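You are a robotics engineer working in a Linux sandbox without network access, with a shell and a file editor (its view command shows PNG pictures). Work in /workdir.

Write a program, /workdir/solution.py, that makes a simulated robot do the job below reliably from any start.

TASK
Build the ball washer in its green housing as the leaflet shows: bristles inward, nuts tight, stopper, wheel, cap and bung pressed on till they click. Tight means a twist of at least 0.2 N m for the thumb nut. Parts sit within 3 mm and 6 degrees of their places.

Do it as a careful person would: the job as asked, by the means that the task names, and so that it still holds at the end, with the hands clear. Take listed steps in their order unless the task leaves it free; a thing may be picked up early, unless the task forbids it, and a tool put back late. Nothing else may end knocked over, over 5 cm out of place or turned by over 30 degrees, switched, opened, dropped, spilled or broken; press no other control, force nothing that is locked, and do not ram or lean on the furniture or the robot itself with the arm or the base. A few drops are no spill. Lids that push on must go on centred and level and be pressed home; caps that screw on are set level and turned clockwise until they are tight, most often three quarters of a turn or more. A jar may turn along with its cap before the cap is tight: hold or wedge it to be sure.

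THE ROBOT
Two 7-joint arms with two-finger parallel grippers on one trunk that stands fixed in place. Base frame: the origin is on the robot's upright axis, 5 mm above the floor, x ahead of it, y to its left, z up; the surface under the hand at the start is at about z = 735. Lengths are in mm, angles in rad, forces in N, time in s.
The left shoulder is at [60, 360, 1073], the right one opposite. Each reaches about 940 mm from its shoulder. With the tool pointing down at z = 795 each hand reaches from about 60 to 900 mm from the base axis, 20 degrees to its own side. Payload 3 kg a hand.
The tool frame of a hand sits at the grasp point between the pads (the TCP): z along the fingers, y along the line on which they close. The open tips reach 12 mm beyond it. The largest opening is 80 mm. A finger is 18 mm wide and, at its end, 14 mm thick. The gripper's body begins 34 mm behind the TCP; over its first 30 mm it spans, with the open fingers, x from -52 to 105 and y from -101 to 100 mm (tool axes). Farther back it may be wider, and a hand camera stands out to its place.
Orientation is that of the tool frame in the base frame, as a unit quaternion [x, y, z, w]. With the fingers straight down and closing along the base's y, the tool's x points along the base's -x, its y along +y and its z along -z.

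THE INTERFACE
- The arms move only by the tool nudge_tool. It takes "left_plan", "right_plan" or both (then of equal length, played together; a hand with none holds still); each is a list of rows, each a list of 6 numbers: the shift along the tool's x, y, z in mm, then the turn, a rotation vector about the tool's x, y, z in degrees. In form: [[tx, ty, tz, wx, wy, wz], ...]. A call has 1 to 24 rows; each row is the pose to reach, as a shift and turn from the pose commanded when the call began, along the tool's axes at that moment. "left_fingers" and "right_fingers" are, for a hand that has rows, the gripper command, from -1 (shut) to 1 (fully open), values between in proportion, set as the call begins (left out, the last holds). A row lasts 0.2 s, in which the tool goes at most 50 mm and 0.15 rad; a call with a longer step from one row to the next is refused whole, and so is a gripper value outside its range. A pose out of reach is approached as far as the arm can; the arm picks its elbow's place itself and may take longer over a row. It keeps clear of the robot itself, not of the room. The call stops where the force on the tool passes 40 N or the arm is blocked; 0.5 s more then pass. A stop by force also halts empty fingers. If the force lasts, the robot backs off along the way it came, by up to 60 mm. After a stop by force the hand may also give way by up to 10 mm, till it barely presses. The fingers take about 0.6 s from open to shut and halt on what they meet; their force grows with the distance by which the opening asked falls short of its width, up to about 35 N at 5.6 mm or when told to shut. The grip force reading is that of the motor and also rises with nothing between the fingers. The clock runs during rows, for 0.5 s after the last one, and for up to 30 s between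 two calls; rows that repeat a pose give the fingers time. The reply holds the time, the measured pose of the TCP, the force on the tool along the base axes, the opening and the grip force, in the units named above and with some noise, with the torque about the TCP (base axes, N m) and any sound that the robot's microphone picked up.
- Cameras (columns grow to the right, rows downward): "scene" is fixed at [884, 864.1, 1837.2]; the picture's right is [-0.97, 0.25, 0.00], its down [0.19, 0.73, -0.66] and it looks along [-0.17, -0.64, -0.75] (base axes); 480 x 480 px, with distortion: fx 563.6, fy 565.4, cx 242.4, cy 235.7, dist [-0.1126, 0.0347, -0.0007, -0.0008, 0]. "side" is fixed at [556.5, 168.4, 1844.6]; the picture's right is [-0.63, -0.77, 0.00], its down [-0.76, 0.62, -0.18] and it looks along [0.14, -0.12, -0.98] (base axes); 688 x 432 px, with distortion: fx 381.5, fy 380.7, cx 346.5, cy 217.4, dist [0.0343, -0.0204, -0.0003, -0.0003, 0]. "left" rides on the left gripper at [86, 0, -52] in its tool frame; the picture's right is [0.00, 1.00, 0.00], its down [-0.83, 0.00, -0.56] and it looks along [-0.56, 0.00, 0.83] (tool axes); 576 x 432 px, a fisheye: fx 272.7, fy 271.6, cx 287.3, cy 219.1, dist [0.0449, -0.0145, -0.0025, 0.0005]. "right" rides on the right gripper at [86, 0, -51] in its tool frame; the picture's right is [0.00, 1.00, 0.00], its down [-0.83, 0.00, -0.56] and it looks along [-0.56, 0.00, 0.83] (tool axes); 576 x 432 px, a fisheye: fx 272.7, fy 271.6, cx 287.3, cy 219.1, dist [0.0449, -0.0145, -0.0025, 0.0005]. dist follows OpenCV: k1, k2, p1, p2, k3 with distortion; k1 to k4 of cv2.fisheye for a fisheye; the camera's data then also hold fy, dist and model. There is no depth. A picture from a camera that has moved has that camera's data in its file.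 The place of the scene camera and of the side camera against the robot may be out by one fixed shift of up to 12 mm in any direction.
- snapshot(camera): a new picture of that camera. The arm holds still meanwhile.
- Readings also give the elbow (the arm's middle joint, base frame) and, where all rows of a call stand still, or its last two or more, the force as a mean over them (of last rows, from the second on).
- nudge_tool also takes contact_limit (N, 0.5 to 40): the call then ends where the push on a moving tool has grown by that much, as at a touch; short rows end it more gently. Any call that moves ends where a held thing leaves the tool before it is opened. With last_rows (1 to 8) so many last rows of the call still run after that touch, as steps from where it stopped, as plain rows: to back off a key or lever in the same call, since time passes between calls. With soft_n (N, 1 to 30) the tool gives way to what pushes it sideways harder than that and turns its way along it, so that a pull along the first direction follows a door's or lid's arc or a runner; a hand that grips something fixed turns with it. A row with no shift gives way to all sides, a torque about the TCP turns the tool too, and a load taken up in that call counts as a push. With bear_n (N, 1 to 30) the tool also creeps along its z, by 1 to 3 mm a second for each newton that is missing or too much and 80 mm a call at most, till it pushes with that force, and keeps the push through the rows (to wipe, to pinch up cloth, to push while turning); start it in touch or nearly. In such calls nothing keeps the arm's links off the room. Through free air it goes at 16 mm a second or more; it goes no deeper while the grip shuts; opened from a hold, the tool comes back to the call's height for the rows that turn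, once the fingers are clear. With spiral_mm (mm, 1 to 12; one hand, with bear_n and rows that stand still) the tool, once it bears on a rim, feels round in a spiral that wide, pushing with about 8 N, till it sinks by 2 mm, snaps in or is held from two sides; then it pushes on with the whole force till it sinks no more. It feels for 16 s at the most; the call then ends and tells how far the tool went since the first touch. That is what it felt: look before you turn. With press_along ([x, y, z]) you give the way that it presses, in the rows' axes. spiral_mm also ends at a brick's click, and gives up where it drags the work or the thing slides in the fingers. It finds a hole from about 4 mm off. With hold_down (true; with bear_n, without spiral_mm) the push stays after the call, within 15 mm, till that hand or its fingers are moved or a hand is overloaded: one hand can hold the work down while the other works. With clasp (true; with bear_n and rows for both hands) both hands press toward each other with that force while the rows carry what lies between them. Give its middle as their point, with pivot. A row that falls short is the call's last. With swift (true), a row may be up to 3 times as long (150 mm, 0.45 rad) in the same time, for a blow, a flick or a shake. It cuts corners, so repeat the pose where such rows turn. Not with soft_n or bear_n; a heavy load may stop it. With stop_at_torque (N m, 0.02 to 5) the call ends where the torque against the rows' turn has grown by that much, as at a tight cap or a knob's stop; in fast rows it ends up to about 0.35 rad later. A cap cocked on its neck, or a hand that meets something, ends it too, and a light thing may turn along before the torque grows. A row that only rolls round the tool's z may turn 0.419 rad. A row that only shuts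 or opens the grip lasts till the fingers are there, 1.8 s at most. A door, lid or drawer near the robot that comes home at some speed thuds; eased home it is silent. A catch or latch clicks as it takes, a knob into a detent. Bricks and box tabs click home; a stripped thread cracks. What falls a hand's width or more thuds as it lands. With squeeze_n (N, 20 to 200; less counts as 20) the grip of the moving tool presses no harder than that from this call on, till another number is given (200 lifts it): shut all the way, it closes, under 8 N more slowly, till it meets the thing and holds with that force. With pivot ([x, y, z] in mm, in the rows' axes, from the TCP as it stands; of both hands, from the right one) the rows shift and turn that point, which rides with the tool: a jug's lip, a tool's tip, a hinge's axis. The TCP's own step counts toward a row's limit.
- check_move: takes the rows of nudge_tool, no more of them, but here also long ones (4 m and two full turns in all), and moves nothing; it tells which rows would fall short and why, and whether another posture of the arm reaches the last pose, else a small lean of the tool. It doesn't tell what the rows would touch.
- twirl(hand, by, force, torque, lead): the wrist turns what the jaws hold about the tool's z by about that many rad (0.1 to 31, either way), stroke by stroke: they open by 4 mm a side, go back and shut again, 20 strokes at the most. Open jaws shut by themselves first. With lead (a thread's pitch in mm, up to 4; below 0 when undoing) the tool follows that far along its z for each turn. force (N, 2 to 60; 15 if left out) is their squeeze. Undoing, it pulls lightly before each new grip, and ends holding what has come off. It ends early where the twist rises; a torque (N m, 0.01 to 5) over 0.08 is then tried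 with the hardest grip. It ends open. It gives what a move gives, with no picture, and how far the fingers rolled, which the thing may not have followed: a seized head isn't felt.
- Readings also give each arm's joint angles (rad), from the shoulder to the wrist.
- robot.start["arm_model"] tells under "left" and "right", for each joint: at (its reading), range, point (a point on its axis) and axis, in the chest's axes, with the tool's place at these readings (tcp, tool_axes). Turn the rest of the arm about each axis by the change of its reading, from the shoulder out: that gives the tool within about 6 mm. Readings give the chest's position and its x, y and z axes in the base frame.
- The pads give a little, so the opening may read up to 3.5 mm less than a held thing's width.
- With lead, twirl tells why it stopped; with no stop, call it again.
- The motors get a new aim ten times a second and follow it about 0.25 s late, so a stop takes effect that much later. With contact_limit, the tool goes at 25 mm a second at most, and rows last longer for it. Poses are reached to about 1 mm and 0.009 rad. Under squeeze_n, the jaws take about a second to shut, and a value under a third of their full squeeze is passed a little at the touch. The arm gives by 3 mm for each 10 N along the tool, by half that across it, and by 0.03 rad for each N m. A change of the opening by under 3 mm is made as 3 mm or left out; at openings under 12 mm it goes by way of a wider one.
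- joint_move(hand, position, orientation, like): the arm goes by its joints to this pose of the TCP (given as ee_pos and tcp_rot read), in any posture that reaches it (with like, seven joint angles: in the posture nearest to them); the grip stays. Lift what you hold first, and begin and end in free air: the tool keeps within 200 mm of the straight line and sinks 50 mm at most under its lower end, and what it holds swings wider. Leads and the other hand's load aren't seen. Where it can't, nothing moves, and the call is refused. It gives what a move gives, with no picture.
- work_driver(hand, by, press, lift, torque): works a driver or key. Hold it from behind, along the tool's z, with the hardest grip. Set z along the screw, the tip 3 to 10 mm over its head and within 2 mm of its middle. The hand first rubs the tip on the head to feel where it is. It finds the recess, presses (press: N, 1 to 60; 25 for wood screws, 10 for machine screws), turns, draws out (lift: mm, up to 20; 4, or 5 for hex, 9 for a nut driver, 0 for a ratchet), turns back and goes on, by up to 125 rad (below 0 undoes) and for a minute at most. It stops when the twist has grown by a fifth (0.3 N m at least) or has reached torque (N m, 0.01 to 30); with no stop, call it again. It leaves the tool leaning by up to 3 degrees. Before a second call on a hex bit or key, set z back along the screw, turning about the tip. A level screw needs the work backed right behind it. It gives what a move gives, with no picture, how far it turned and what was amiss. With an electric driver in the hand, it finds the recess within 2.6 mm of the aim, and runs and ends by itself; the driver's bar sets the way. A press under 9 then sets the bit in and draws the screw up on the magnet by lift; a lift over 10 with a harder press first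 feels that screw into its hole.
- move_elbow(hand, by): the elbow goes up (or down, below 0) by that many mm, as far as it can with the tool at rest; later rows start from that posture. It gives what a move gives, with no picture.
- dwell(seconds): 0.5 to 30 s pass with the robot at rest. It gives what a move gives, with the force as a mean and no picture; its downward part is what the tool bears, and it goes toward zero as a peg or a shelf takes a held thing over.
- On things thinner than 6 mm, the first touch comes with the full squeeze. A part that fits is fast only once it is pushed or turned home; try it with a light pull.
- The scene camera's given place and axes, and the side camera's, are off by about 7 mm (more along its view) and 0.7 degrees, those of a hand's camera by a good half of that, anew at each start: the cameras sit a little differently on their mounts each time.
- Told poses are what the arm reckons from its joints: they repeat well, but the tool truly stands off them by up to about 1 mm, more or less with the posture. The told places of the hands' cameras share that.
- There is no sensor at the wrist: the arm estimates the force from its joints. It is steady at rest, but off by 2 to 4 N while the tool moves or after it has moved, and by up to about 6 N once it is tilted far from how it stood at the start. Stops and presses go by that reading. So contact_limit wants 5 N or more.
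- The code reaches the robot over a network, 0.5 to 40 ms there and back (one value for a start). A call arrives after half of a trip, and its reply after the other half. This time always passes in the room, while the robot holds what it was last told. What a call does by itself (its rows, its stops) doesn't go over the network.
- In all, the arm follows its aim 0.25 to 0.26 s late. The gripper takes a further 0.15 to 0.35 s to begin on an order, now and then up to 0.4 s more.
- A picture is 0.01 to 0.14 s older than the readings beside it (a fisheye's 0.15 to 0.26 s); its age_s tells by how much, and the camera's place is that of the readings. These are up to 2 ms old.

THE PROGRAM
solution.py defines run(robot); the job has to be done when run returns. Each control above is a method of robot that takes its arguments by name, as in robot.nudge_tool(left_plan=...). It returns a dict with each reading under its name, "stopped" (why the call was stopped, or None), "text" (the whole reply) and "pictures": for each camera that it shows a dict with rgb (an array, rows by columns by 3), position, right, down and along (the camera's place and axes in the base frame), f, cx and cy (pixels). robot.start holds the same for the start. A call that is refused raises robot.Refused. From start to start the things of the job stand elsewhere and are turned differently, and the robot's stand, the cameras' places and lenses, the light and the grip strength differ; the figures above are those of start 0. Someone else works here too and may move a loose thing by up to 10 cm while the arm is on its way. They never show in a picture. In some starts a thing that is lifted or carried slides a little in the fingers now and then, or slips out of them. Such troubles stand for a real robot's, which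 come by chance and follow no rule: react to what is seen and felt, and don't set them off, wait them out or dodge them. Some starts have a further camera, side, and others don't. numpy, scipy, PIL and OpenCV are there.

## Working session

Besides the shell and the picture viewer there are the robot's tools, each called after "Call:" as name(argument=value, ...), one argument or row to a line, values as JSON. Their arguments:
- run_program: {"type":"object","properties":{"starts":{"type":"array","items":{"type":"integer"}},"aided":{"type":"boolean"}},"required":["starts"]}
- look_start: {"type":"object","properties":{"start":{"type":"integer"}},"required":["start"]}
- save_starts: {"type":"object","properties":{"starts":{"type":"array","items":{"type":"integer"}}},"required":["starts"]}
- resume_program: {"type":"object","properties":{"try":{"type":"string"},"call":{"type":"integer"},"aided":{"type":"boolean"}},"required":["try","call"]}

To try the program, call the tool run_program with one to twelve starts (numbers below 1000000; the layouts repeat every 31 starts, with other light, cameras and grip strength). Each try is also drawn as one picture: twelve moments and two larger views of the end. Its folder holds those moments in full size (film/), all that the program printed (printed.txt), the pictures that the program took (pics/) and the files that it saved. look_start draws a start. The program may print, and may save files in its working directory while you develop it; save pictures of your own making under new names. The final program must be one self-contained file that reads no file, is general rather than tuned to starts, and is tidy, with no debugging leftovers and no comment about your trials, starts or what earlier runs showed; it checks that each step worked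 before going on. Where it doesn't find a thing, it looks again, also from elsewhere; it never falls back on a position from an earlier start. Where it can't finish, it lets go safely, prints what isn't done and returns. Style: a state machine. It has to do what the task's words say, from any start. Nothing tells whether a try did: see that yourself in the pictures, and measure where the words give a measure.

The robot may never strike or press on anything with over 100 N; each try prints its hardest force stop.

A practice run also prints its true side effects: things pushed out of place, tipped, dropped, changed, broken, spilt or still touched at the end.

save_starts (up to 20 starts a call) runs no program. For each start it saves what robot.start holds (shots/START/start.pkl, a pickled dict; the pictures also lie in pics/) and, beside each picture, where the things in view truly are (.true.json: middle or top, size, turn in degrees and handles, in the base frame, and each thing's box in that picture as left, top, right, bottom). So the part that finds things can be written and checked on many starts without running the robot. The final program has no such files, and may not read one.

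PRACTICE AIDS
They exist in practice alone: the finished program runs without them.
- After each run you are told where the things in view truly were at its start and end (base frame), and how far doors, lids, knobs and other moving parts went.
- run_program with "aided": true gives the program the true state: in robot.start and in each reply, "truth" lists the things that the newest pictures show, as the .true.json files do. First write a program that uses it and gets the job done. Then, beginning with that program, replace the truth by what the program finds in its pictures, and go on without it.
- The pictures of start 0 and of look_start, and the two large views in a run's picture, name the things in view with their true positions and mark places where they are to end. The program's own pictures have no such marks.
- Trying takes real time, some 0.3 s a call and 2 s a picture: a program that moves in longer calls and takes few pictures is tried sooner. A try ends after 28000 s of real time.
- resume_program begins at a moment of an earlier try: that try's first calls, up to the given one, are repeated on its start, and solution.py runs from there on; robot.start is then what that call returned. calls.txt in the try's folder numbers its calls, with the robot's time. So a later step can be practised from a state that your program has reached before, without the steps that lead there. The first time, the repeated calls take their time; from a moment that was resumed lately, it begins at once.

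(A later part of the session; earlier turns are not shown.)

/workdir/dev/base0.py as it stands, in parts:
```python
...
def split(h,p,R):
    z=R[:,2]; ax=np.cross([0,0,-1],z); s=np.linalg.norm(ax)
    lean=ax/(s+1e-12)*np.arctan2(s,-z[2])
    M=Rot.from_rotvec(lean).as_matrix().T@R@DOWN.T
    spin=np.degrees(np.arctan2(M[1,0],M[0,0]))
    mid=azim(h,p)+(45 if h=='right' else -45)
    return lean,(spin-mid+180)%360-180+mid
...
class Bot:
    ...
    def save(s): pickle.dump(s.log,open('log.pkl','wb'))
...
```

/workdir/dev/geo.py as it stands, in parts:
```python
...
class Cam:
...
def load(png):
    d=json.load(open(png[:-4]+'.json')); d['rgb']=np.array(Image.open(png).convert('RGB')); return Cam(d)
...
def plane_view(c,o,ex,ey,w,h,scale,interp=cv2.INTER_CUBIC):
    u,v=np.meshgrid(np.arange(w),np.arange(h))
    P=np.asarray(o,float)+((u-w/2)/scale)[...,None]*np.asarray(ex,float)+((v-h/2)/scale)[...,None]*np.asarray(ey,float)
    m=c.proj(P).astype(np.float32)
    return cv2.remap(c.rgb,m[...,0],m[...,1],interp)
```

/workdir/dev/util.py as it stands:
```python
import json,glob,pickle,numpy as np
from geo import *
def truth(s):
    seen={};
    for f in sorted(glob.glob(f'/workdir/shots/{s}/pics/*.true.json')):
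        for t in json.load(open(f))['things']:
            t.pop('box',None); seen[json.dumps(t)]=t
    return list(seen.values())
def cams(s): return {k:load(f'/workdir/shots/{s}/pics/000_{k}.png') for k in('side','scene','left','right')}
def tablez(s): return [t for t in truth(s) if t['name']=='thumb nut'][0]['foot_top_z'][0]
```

Call:
run_program(
  starts=[14,21,19],
  aided=true,
)

```text
start 14: the program ran to its end; ended at 28 s after 25 calls; force stops 0; side effects: none; picture: runs/006_start14/film.png
truly, at the start (base frame, mm): floor brush middle [714.0, 271.0, 752.0], turned -97.0 degrees; stiff brush middle [623.0, -270.0, 775.0], turned -108.0 degrees; soft brush middle [594.0, -359.0, 775.0], turned -108.0 degrees; stiff brush middle [608.0, -314.0, 775.0], turned -108.0 degrees; soft brush middle [579.0, -404.0, 775.0], turned -108.0 degrees; stiff brush middle [550.0, -493.0, 775.0], turned -108.0 degrees; soft brush middle [565.0, -448.0, 775.0], turned -108.0 degrees; rotor brush middle [626.0, -568.0, 782.0], turned -97.0 degrees; seal ring middle [741.0, -375.0, 743.0], turned -103.0 degrees; washer cover middle [872.0, 171.0, 760.0], turned -102.0 degrees; bearing bush middle [618.0, 95.0, 757.0], turned -115.0 degrees; towel post middle [698.0, 148.0, 793.0], turned -115.0 degrees; groove brush middle [666.0, 80.0, 782.0], turned -115.0 degrees; thumb nut middle [512.0, -187.0, 745.0], turned -97.0 degrees; thumb nut middle [527.0, -255.0, 745.0], turned -133.0 degrees; thumb nut middle [503.0, -339.0, 745.0], turned -87.0 degrees
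truly, at the end (base frame, mm): floor brush middle [714.0, 271.0, 752.0], turned -97.0 degrees; stiff brush middle [623.0, -270.0, 775.0], turned -108.0 degrees; soft brush middle [594.0, -359.0, 775.0], turned -108.0 degrees; stiff brush middle [608.0, -314.0, 775.0], turned -108.0 degrees; soft brush middle [579.0, -404.0, 775.0], turned -108.0 degrees; stiff brush middle [550.0, -493.0, 775.0], turned -108.0 degrees; soft brush middle [565.0, -448.0, 775.0], turned -108.0 degrees; rotor brush middle [626.0, -568.0, 782.0], turned -97.0 degrees; seal ring middle [741.0, -375.0, 743.0], turned -103.0 degrees; washer cover middle [872.0, 171.0, 760.0], turned -102.0 degrees; bearing bush middle [618.0, 95.0, 757.0], turned -115.0 degrees; towel post middle [698.0, 148.0, 793.0], turned -115.0 degrees; groove brush middle [666.0, 80.0, 782.0], turned -115.0 degrees; thumb nut middle [512.0, -187.0, 745.0], turned -97.0 degrees; thumb nut middle [527.0, -255.0, 745.0], turned -133.0 degrees; thumb nut middle [503.0, -339.0, 745.0], turned -87.0 degrees
0.875 0.74 right at [ 927. -358.  985.] [926.8, -357.7, 984.8] [0.009, 0.869, -0.009, 1.342, 0.005, 0.061, 0.003] 140
0.625 0.74 right at [ 955. -261.  985.] [954.8, -261.5, 985.1] [0.127, 1.011, -0.031, 1.084, -0.01, 0.176, 0.049] 140
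0.375 0.74 right at [ 959. -168.  987.] [959.5, -167.5, 987.5] [0.236, 1.124, -0.051, 0.874, -0.03, 0.267, 0.094] 165
0.125 0.74 right at [940. -83. 993.] [940.0, -83.1, 992.1] [0.333, 1.14, -0.061, 0.826, -0.051, 0.307, 0.133] 215
0.875 0.46 right at [ 897. -348.  916.] [897.1, -347.5, 916.6] [0.016, 0.874, 0.0, 1.426, 0.002, 0.141, 0.003] 140
0.625 0.46 right at [ 925. -250.  916.] [925.1, -249.7, 915.3] [0.145, 1.005, -0.028, 1.183, -0.023, 0.257, 0.058] 140
0.375 0.46 right at [ 939. -154.  920.] [939.2, -154.0, 920.8] [0.243, 1.164, -0.024, 0.873, -0.038, 0.414, 0.091] 155
0.125 0.46 right at [917. -70. 936.] [916.5, -70.7, 935.6] [0.34, 1.141, -0.028, 0.876, -0.059, 0.424, 0.129] 210
0.875 0.17 right at [ 837. -337.  866.] [837.1, -338.1, 867.1] [0.045, 0.796, -0.019, 1.578, 0.002, 0.33, 0.009] 180
0.625 0.17 right at [ 866. -241.  866.] [866.0, -240.6, 865.4] [0.152, 0.916, -0.007, 1.351, -0.021, 0.442, 0.052] 180
0.375 0.17 right at [ 894. -145.  866.] [894.0, -145.3, 866.6] [0.25, 1.114, 0.007, 0.984, -0.044, 0.604, 0.082] 180
0.125 0.17 right at [878. -61. 894.] [878.2, -60.6, 893.4] [0.351, 1.136, 0.009, 0.867, -0.066, 0.703, 0.119] 235

start 21: the program ran to its end; ended at 26 s after 25 calls; force stops 0; side effects: none; picture: runs/006_start21/film.png
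truly, at the start (base frame, mm): floor brush middle [720.0, 398.0, 753.0], turned -69.0 degrees; stiff brush middle [644.0, -199.0, 776.0], turned -92.0 degrees; soft brush middle [640.0, -293.0, 776.0], turned -92.0 degrees; stiff brush middle [642.0, -246.0, 776.0], turned -92.0 degrees; soft brush middle [639.0, -340.0, 776.0], turned -92.0 degrees; stiff brush middle [635.0, -434.0, 776.0], turned -92.0 degrees; soft brush middle [637.0, -387.0, 776.0], turned -92.0 degrees; rotor brush middle [723.0, -445.0, 783.0], turned -90.0 degrees; seal ring middle [783.0, -298.0, 743.0], turned -98.0 degrees; washer cover middle [933.0, 208.0, 760.0], turned -112.0 degrees; bearing bush middle [633.0, 144.0, 758.0], turned -98.0 degrees; towel post middle [694.0, 218.0, 794.0], turned -98.0 degrees; groove brush middle [684.0, 144.0, 783.0], turned -98.0 degrees; thumb nut middle [586.0, -178.0, 746.0], turned -92.0 degrees; thumb nut middle [580.0, -264.0, 746.0], turned -107.0 degrees; thumb nut middle [573.0, -314.0, 746.0], turned -103.0 degrees
truly, at the end (base frame, mm): floor brush middle [720.0, 398.0, 753.0], turned -69.0 degrees; stiff brush middle [644.0, -199.0, 776.0], turned -92.0 degrees; soft brush middle [640.0, -293.0, 776.0], turned -92.0 degrees; stiff brush middle [642.0, -246.0, 776.0], turned -92.0 degrees; soft brush middle [639.0, -340.0, 776.0], turned -92.0 degrees; stiff brush middle [635.0, -434.0, 776.0], turned -92.0 degrees; soft brush middle [637.0, -387.0, 776.0], turned -92.0 degrees; rotor brush middle [723.0, -445.0, 783.0], turned -90.0 degrees; seal ring middle [783.0, -298.0, 743.0], turned -98.0 degrees; washer cover middle [933.0, 208.0, 760.0], turned -112.0 degrees; bearing bush middle [633.0, 144.0, 758.0], turned -98.0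 degrees; towel post middle [694.0, 218.0, 794.0], turned -98.0 degrees; groove brush middle [684.0, 144.0, 783.0], turned -98.0 degrees; thumb nut middle [586.0, -178.0, 746.0], turned -92.0 degrees; thumb nut middle [580.0, -264.0, 746.0], turned -107.0 degrees; thumb nut middle [573.0, -314.0, 746.0], turned -103.0 degrees
0.875 0.74 right at [ 964. -345.  986.] [963.8, -345.8, 986.7] [0.023, 1.026, -0.01, 1.052, -0.003, 0.188, 0.012] 140
0.625 0.74 right at [ 972. -243.  986.] [971.7, -242.8, 985.5] [0.136, 1.124, -0.017, 0.874, -0.019, 0.272, 0.052] 140
0.375 0.74 right at [ 955. -146.  988.] [954.8, -146.4, 988.4] [0.255, 1.122, -0.044, 0.869, -0.047, 0.276, 0.105] 165
0.125 0.74 right at [929. -55. 992.] [929.3, -54.8, 991.3] [0.374, 1.131, -0.073, 0.846, -0.07, 0.293, 0.169] 200
0.875 0.46 right at [ 933. -342.  917.] [932.8, -342.7, 918.3] [0.021, 1.004, -0.003, 1.175, -0.003, 0.274, 0.007] 140
0.625 0.46 right at [ 940. -240.  917.] [940.0, -240.0, 917.1] [0.148, 1.077, -0.021, 1.047, -0.03, 0.316, 0.061] 140
0.375 0.46 right at [ 938. -139.  920.] [937.6, -139.0, 919.7] [0.257, 1.182, -0.019, 0.841, -0.049, 0.426, 0.094] 150
0.125 0.46 right at [909. -48. 931.] [909.1, -48.0, 931.1] [0.372, 1.155, -0.037, 0.864, -0.077, 0.424, 0.154] 190
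0.875 0.17 right at [ 872. -340.  867.] [872.1, -339.5, 866.7] [0.033, 0.906, -0.009, 1.368, 0.005, 0.438, 0.003] 180
0.625 0.17 right at [ 879. -240.  867.] [878.6, -240.2, 867.4] [0.148, 0.956, -0.003, 1.276, -0.023, 0.469, 0.056] 180
0.375 0.17 right at [ 887. -139.  867.] [886.4, -139.1, 867.3] [0.258, 1.086, 0.007, 1.033, -0.051, 0.59, 0.087] 180
0.125 0.17 right at [874. -44. 880.] [875.3, -43.8, 878.9] [0.367, 1.189, 0.016, 0.808, -0.072, 0.714, 0.124] 205

start 19: the program ran to its end; ended at 28 s after 25 calls; force stops 0; side effects: none; picture: runs/006_start19/film.png
truly, at the start (base frame, mm): floor brush middle [552.0, 561.0, 752.0], turned -86.0 degrees; stiff brush middle [697.0, -27.0, 775.0], turned -83.0 degrees; soft brush middle [707.0, -120.0, 775.0], turned -83.0 degrees; stiff brush middle [702.0, -73.0, 775.0], turned -83.0 degrees; soft brush middle [713.0, -167.0, 775.0], turned -83.0 degrees; stiff brush middle [723.0, -260.0, 775.0], turned -83.0 degrees; soft brush middle [718.0, -213.0, 775.0], turned -83.0 degrees; rotor brush middle [811.0, -299.0, 782.0], turned -68.0 degrees; seal ring middle [880.0, -84.0, 742.0], turned -71.0 degrees; washer cover middle [793.0, 475.0, 759.0], turned -64.0 degrees; bearing bush middle [563.0, 304.0, 757.0], turned -77.0 degrees; towel post middle [594.0, 395.0, 793.0], turned -77.0 degrees; groove brush middle [610.0, 322.0, 782.0], turned -77.0 degrees; thumb nut middle [625.0, -49.0, 745.0], turned -87.0 degrees; thumb nut middle [597.0, 24.0, 745.0], turned -119.0 degrees; thumb nut middle [580.0, -63.0, 745.0], turned -68.0 degrees
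truly, at the end (base frame, mm): floor brush middle [552.0, 561.0, 752.0], turned -86.0 degrees; stiff brush middle [697.0, -27.0, 775.0], turned -83.0 degrees; soft brush middle [707.0, -120.0, 775.0], turned -83.0 degrees; stiff brush middle [702.0, -73.0, 775.0], turned -83.0 degrees; soft brush middle [713.0, -167.0, 775.0], turned -83.0 degrees; stiff brush middle [723.0, -260.0, 775.0], turned -83.0 degrees; soft brush middle [718.0, -213.0, 775.0], turned -83.0 degrees; rotor brush middle [811.0, -299.0, 782.0], turned -68.0 degrees; seal ring middle [880.0, -84.0, 742.0], turned -71.0 degrees; washer cover middle [793.0, 475.0, 759.0], turned -64.0 degrees; bearing bush middle [563.0, 304.0, 757.0], turned -77.0 degrees; towel post middle [594.0, 395.0, 793.0], turned -77.0 degrees; groove brush middle [610.0, 322.0, 782.0], turned -77.0 degrees; thumb nut middle [625.0, -49.0, 745.0], turned -87.0 degrees; thumb nut middle [597.0, 24.0, 745.0], turned -119.0 degrees; thumb nut middle [580.0, -63.0, 745.0], turned -68.0 degrees
0.875 0.74 left at [ 931.   54. 1001.] [930.8, 53.5, 999.8] [0.316, 1.133, 0.038, 0.817, -0.239, 0.326, 0.248] 290
0.625 0.74 left at [954. 137. 996.] [954.4, 137.2, 997.1] [0.215, 1.127, 0.051, 0.834, -0.213, 0.318, 0.199] 250
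0.375 0.74 left at [969. 225. 993.] [969.0, 225.0, 993.2] [0.106, 1.112, 0.068, 0.876, -0.188, 0.29, 0.145] 220
0.125 0.74 left at [980. 318. 991.] [979.6, 317.2, 990.3] [0.003, 1.127, 0.075, 0.859, -0.161, 0.283, 0.106] 195
0.875 0.46 left at [909.  47. 956.] [909.7, 47.0, 955.9] [0.325, 1.122, 0.058, 0.855, -0.202, 0.473, 0.204] 285
0.625 0.46 left at [936. 129. 944.] [936.4, 129.5, 943.5] [0.227, 1.147, 0.061, 0.845, -0.176, 0.459, 0.159] 240
0.375 0.46 left at [955. 218. 934.] [954.5, 217.5, 934.2] [0.122, 1.161, 0.07, 0.846, -0.148, 0.442, 0.11] 205
0.125 0.46 left at [965. 312. 927.] [964.5, 312.5, 926.8] [0.016, 1.175, 0.07, 0.84, -0.12, 0.433, 0.072] 180
0.875 0.17 left at [873.  43. 935.] [872.9, 42.4, 936.0] [0.33, 1.086, 0.096, 0.857, -0.159, 0.77, 0.157] 315
0.625 0.17 left at [899. 124. 910.] [898.7, 124.6, 910.0] [0.234, 1.108, 0.084, 0.881, -0.136, 0.721, 0.124] 265
0.375 0.17 left at [918. 213. 889.] [918.1, 212.9, 888.7] [0.136, 1.14, 0.07, 0.878, -0.113, 0.691, 0.089] 225
0.125 0.17 left at [930. 307. 874.] [929.5, 306.7, 873.7] [0.031, 1.166, 0.059, 0.871, -0.087, 0.667, 0.052] 195
```

```bash
cd /workdir/dev && ls ../runs && python3 - <<'E'
from util import *
import glob
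for run in sorted(glob.glob('../runs/*start14')+glob.glob('../runs/*start21')+glob.glob('../runs/*start19')):
    L=pickle.load(open(run+'/log.pkl','rb'));BL,BR,up=pickle.load(open(run+'/leaf.pkl','rb'))
    e=(BR-BL)/np.linalg.norm(BR-BL);f=-up/np.linalg.norm(up)
    T=[]
    for l in L:
        u,v=map(float,l['tag'].split())
        T.append(plane_view(Cam(l['pic']),BL+u*(BR-BL)+v*up,e,f,490,490,3.6))
    Image.fromarray(np.vstack([np.hstack(T[i*4:i*4+4][::-1]) for i in range(3)])).save('../v/leaf'+run.split('start')[1]+'.png')
E
```

```text
003_start2
004_start2
005_start2
006_start14
006_start19
006_start21
```

View /workdir/v/leaf21.png

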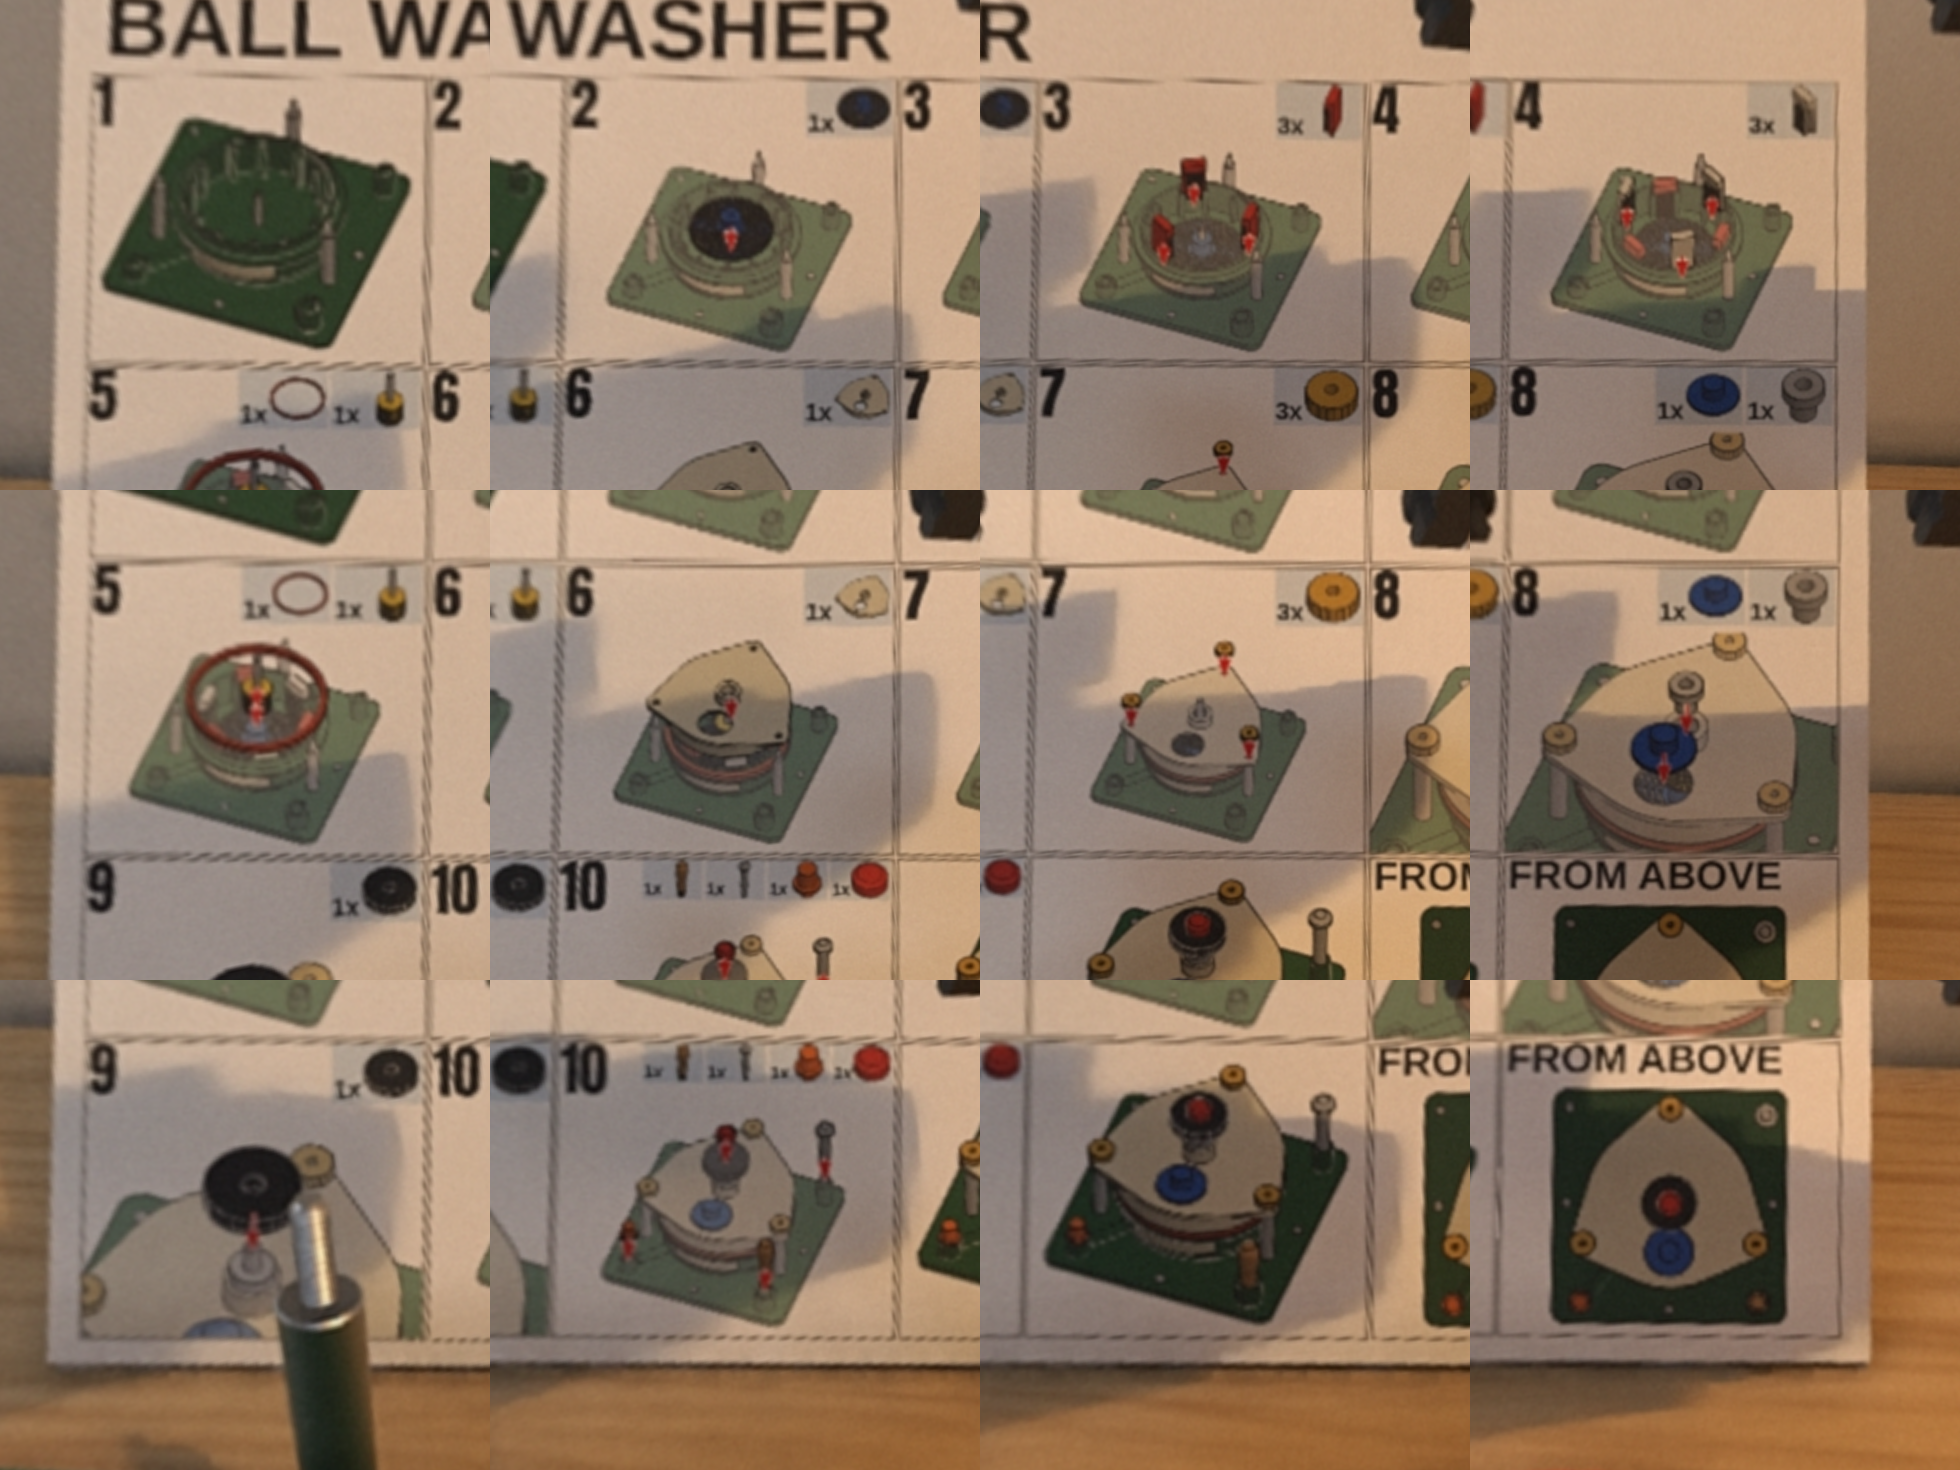

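```bash
cd /workdir/dev && python3 - <<'E'
from PIL import Image
M=Image.new('RGB',(1470,800))
for k,n in enumerate((14,19)):
    i=Image.open(f'../v/leaf{n}.png')
    M.paste(i.crop((980,20,1960,420)),(0,400*k)); M.paste(i.crop((980,980,1470,1380)),(980,400*k))
M.save('../v/a.png')
E
cat > sift_cal.py <<'E'
from util import *
import sys
from scipy.spatial.transform import Rotation as Rot
from scipy.optimize import least_squares
run=sys.argv[1]
L=pickle.load(open(run+'/log.pkl','rb'))
def adj(c,x):
    import copy
    d=copy.copy(c); d.p=c.p+x[:3]@c.R; d.R=Rot.from_rotvec(x[3:6]/1000).as_matrix().T@c.R; return d
for h in ('left','right'):
    for l in L:
        if l['hand']!=h: continue
        c=Cam(l['pic']); p=np.array(l['read'][h+'_ee_pos']);R=Rot.from_quat(l['read'][h+'_tcp_rot']).as_matrix()
        print(h,(R.T@(c.p-p)).round(2),Rot.from_matrix(R.T@c.R.T).as_euler('zyx',degrees=True).round(2))
E
python3 sift_cal.py ../runs/005_start2
```

```text
left [ 8.610e+01  7.000e-02 -5.206e+01] [ 90.08 -34.2    0.15]
left [ 86.04   0.09 -52.11] [ 90.09 -34.23   0.14]
left [ 86.25   0.25 -51.88] [ 89.93 -34.3    0.1 ]
left [ 8.609e+01  7.000e-02 -5.208e+01] [ 89.91 -34.15  -0.15]
left [ 86.16  -0.17 -52.25] [ 89.89 -34.22  -0.13]
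left [ 8.586e+01 -7.000e-02 -5.252e+01] [ 89.94 -34.19   0.1 ]
left [ 86.2    0.1  -52.35] [ 9.004e+01 -3.422e+01 -5.000e-02]
left [ 8.601e+01 -3.000e-02 -5.225e+01] [ 9.001e+01 -3.425e+01 -9.000e-02]
left [ 86.04  -0.13 -52.12] [ 9.000e+01 -3.419e+01 -8.000e-02]
left [ 85.9    0.32 -52.24] [ 9.005e+01 -3.429e+01  9.000e-02]
left [ 8.601e+01  4.000e-02 -5.193e+01] [ 9.003e+01 -3.421e+01 -5.000e-02]
left [ 85.97   0.1  -52.3 ] [ 90.02 -34.21   0.1 ]
left [ 8.603e+01 -6.000e-02 -5.182e+01] [ 8.989e+01 -3.419e+01 -8.000e-02]
left [ 8.609e+01  2.000e-02 -5.201e+01] [ 8.992e+01 -3.408e+01 -2.000e-02]
right [ 86.18   0.22 -51.91] [ 89.93 -34.28   0.  ]
right [ 85.89   0.4  -52.07] [ 8.997e+01 -3.416e+01 -1.000e-02]
right [ 85.73   0.26 -52.08] [ 90.04 -34.22   0.14]
right [ 86.12   0.56 -52.25] [ 9.003e+01 -3.425e+01  2.000e-02]
right [ 85.91   0.33 -52.41] [ 9.00e+01 -3.42e+01 -2.00e-02]
right [ 85.64   0.51 -52.36] [ 8.999e+01 -3.419e+01  4.000e-02]
right [ 85.91   0.43 -52.45] [ 9.003e+01 -3.423e+01 -2.000e-02]
right [ 86.1    0.36 -52.23] [ 8.995e+01 -3.421e+01 -6.000e-02]
right [ 86.04   0.7  -52.21] [ 89.96 -34.21  -0.  ]
right [ 86.18   0.2  -52.1 ] [ 8.994e+01 -3.421e+01 -8.000e-02]
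right [ 86.08   0.62 -52.36] [ 89.98 -34.24  -0.1 ]
right [ 86.1    0.64 -52.51] [ 9.007e+01 -3.419e+01  2.000e-02]
right [ 86.12   0.53 -52.26] [ 89.9  -34.22  -0.11]
right [ 85.96   0.39 -52.37] [ 89.97 -34.22  -0.12]
right [ 85.97   0.34 -52.21] [ 8.999e+01 -3.418e+01  8.000e-02]
right [ 86.1    0.49 -52.3 ] [ 9.006e+01 -3.422e+01 -1.000e-02]
right [ 86.08   0.53 -51.97] [ 90.05 -34.2   -0.  ]
right [ 86.     0.39 -52.4 ] [ 8.995e+01 -3.417e+01  5.000e-02]
right [ 86.06   0.63 -52.16] [ 89.95 -34.27  -0.09]
right [ 86.02   0.57 -52.17] [ 89.88 -34.16  -0.  ]
right [ 86.05   0.22 -52.43] [ 89.94 -34.27  -0.1 ]
right [ 85.84   0.67 -52.16] [ 90.1  -34.21   0.15]
right [ 86.06   0.62 -52.25] [ 90.06 -34.18   0.1 ]
right [ 86.06   0.45 -52.25] [ 89.91 -34.25   0.1 ]
right [ 86.11   0.7  -52.22] [ 90.01 -34.18   0.14]
right [ 86.02   0.56 -52.46] [ 8.997e+01 -3.423e+01 -2.000e-02]
```

View /workdir/v/a.png

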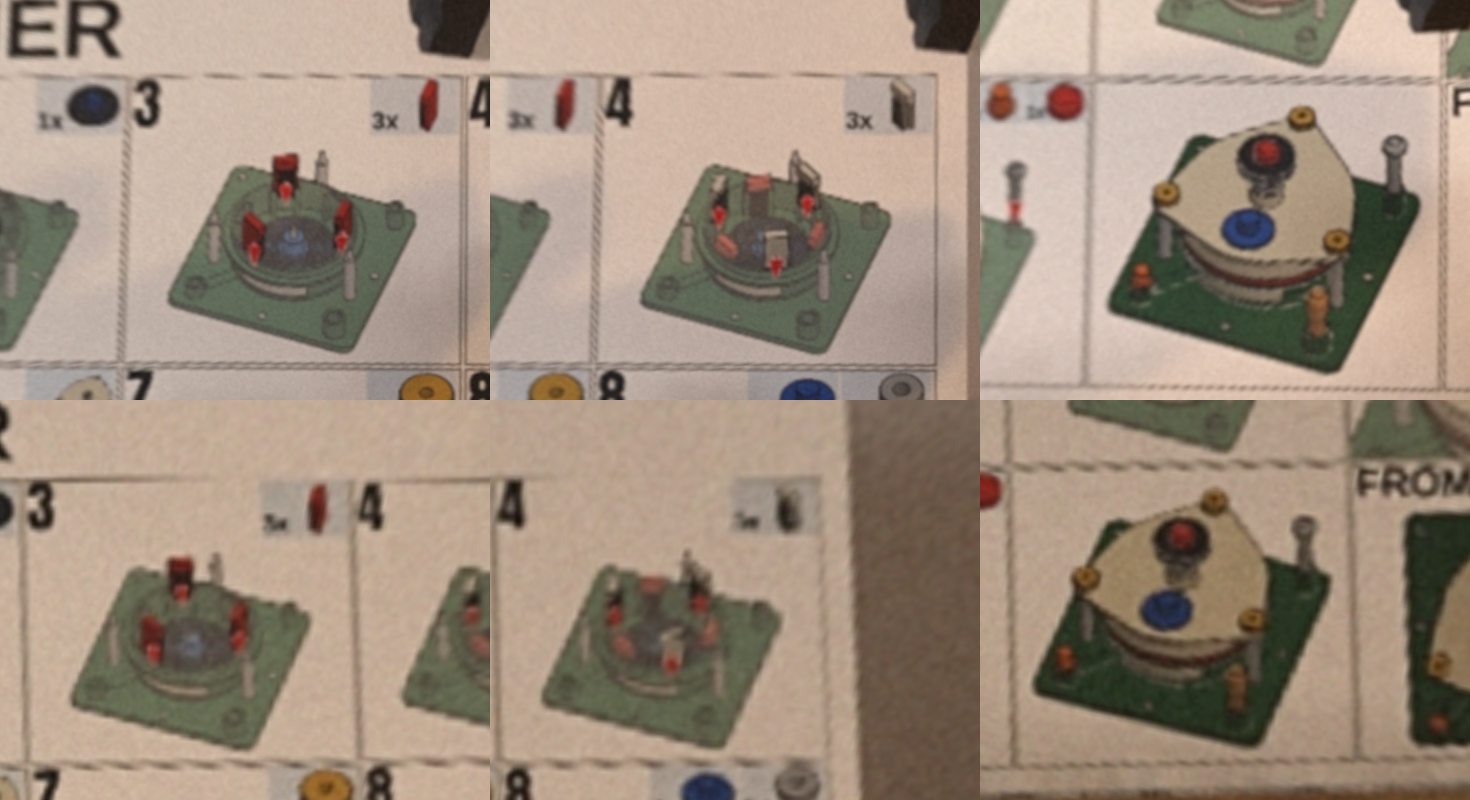

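```bash
cd /workdir/dev && cat >> util.py <<'E'
def grid(im,scale,step=10,lab=20,flipx=1,flipy=1,x0=0,y0=0):
    im=im.copy();h,w=im.shape[:2];o=im.copy()
    for ax,n,fl,c0 in ((0,w,flipx,x0),(1,h,flipy,y0)):
        half=n/2/scale
        for v in np.arange(np.ceil((c0-half)/step)*step,c0+half,step):
            q=int(round(n/2+fl*(v-c0)*scale))
            big=abs(v/lab-round(v/lab))<1e-6
            cv2.line(o,(q,0) if ax==0 else (0,q),(q,h) if ax==0 else (w,q),(0,255,255) if big else (160,160,255),1)
            if big:
                for t in (im,o): cv2.putText(t,f'{v:g}',(q+2,12) if ax==0 else (2,q-2),0,0.42,(255,255,0),1)
    return cv2.addWeighted(im,0.7,o,0.3,0)
def gam(im,g=0.6): return (255*(im/255.)**g).astype(np.uint8)
def show(im,name='a'): Image.fromarray(im).save(f'/workdir/v/{name}.png')
E
python3 - <<'E'
from util import *
L=pickle.load(open('../runs/005_start2/log.pkl','rb'))
a=np.radians(-6);X=np.array([np.cos(a),np.sin(a),0]);Y=np.array([-np.sin(a),np.cos(a),0])
T=[grid(gam(plane_view(Cam(L[i]['pic']),(750,-22,750+z),-Y,-X,980,980,3.6)),3.6,flipx=-1,flipy=-1) for i,z in ((1,10),(1,58))]
show(np.hstack(T))
E
```

```text
(no output)
```

View /workdir/v/a.png

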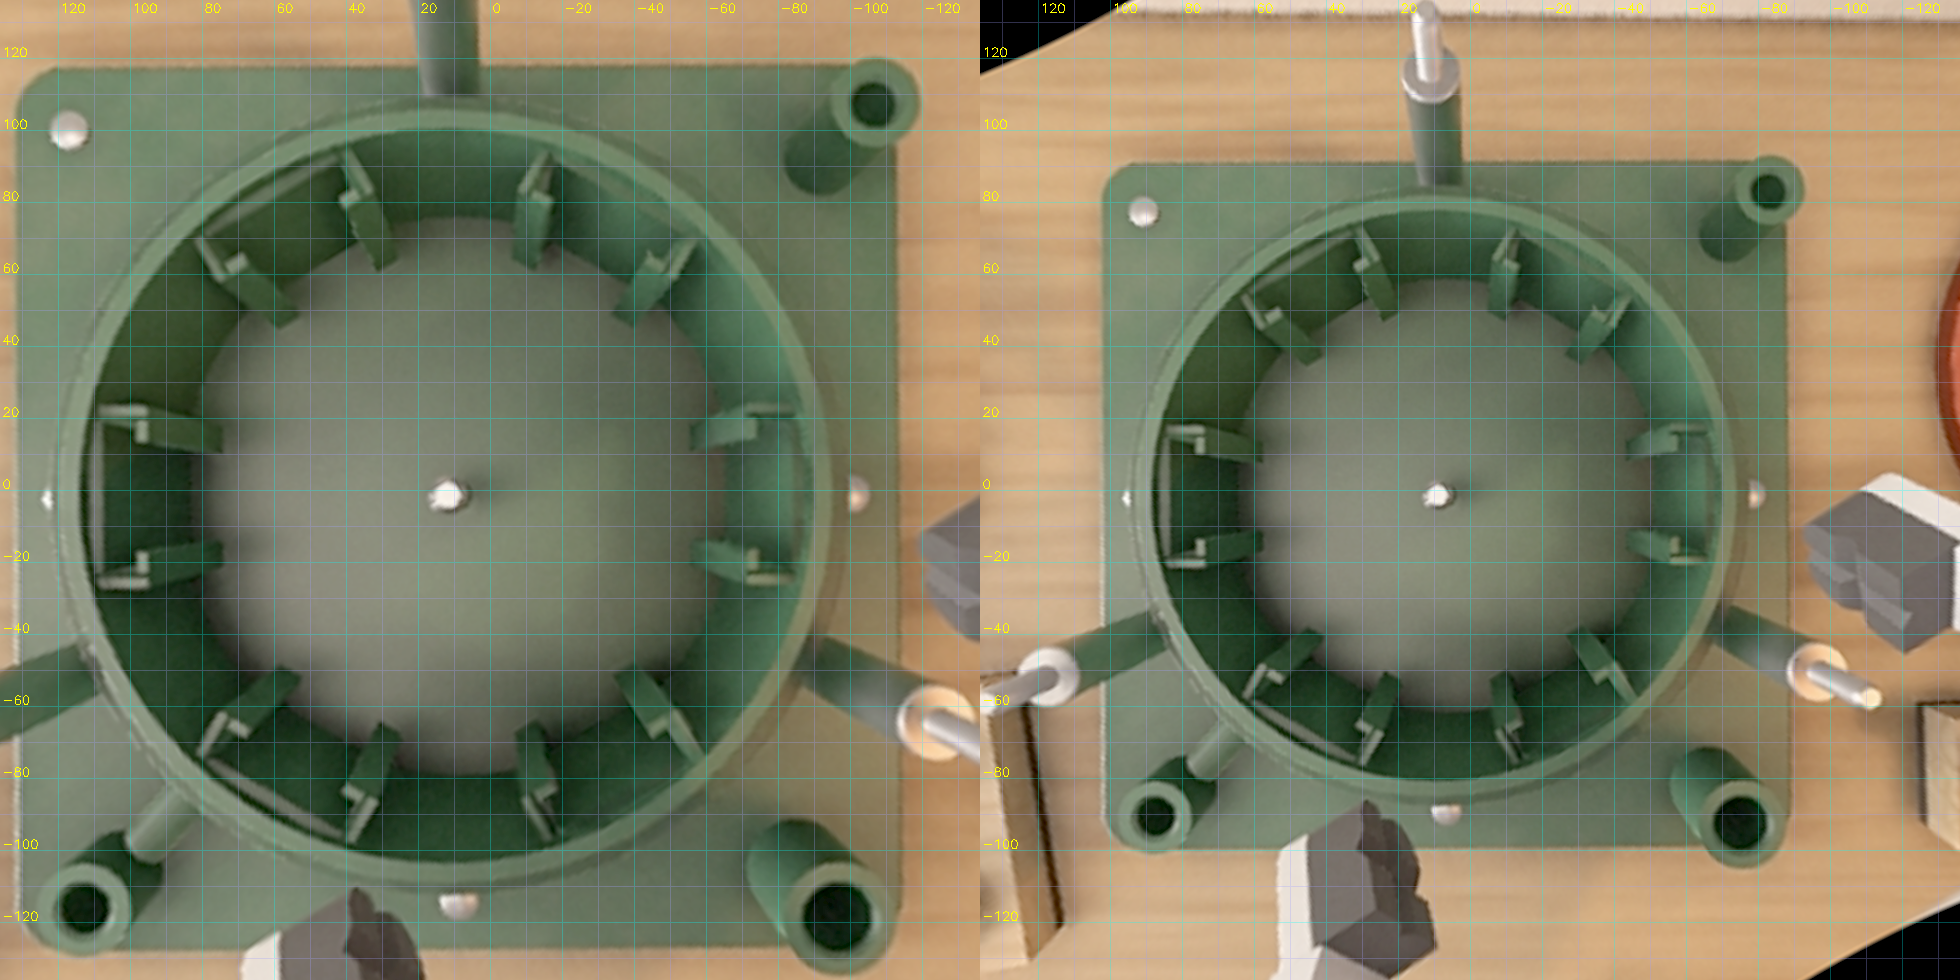

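```bash
mkdir -p /workdir/src && cd /workdir/dev && python3 - <<'E'
from util import *
L=pickle.load(open('../runs/005_start2/log.pkl','rb'))
# finger crops
def crop(im,x0,y0,w,h,s):
    c=cv2.resize(im[y0:y0+h,x0:x0+w],None,fx=s,fy=s,interpolation=cv2.INTER_CUBIC)
    return grid(gam(c,0.7),s,10,20,x0=x0+w/2-0.5,y0=y0+h/2-0.5)
a=L[24]['pic']['rgb']
b=np.array(Image.open('../runs/004_start2/pics/043_left.png').convert('RGB'))
show(np.vstack([crop(a,88,280,400,140,4.9),crop(b,88,280,400,140,4.9)]))
E
```

```text
(no output)
```

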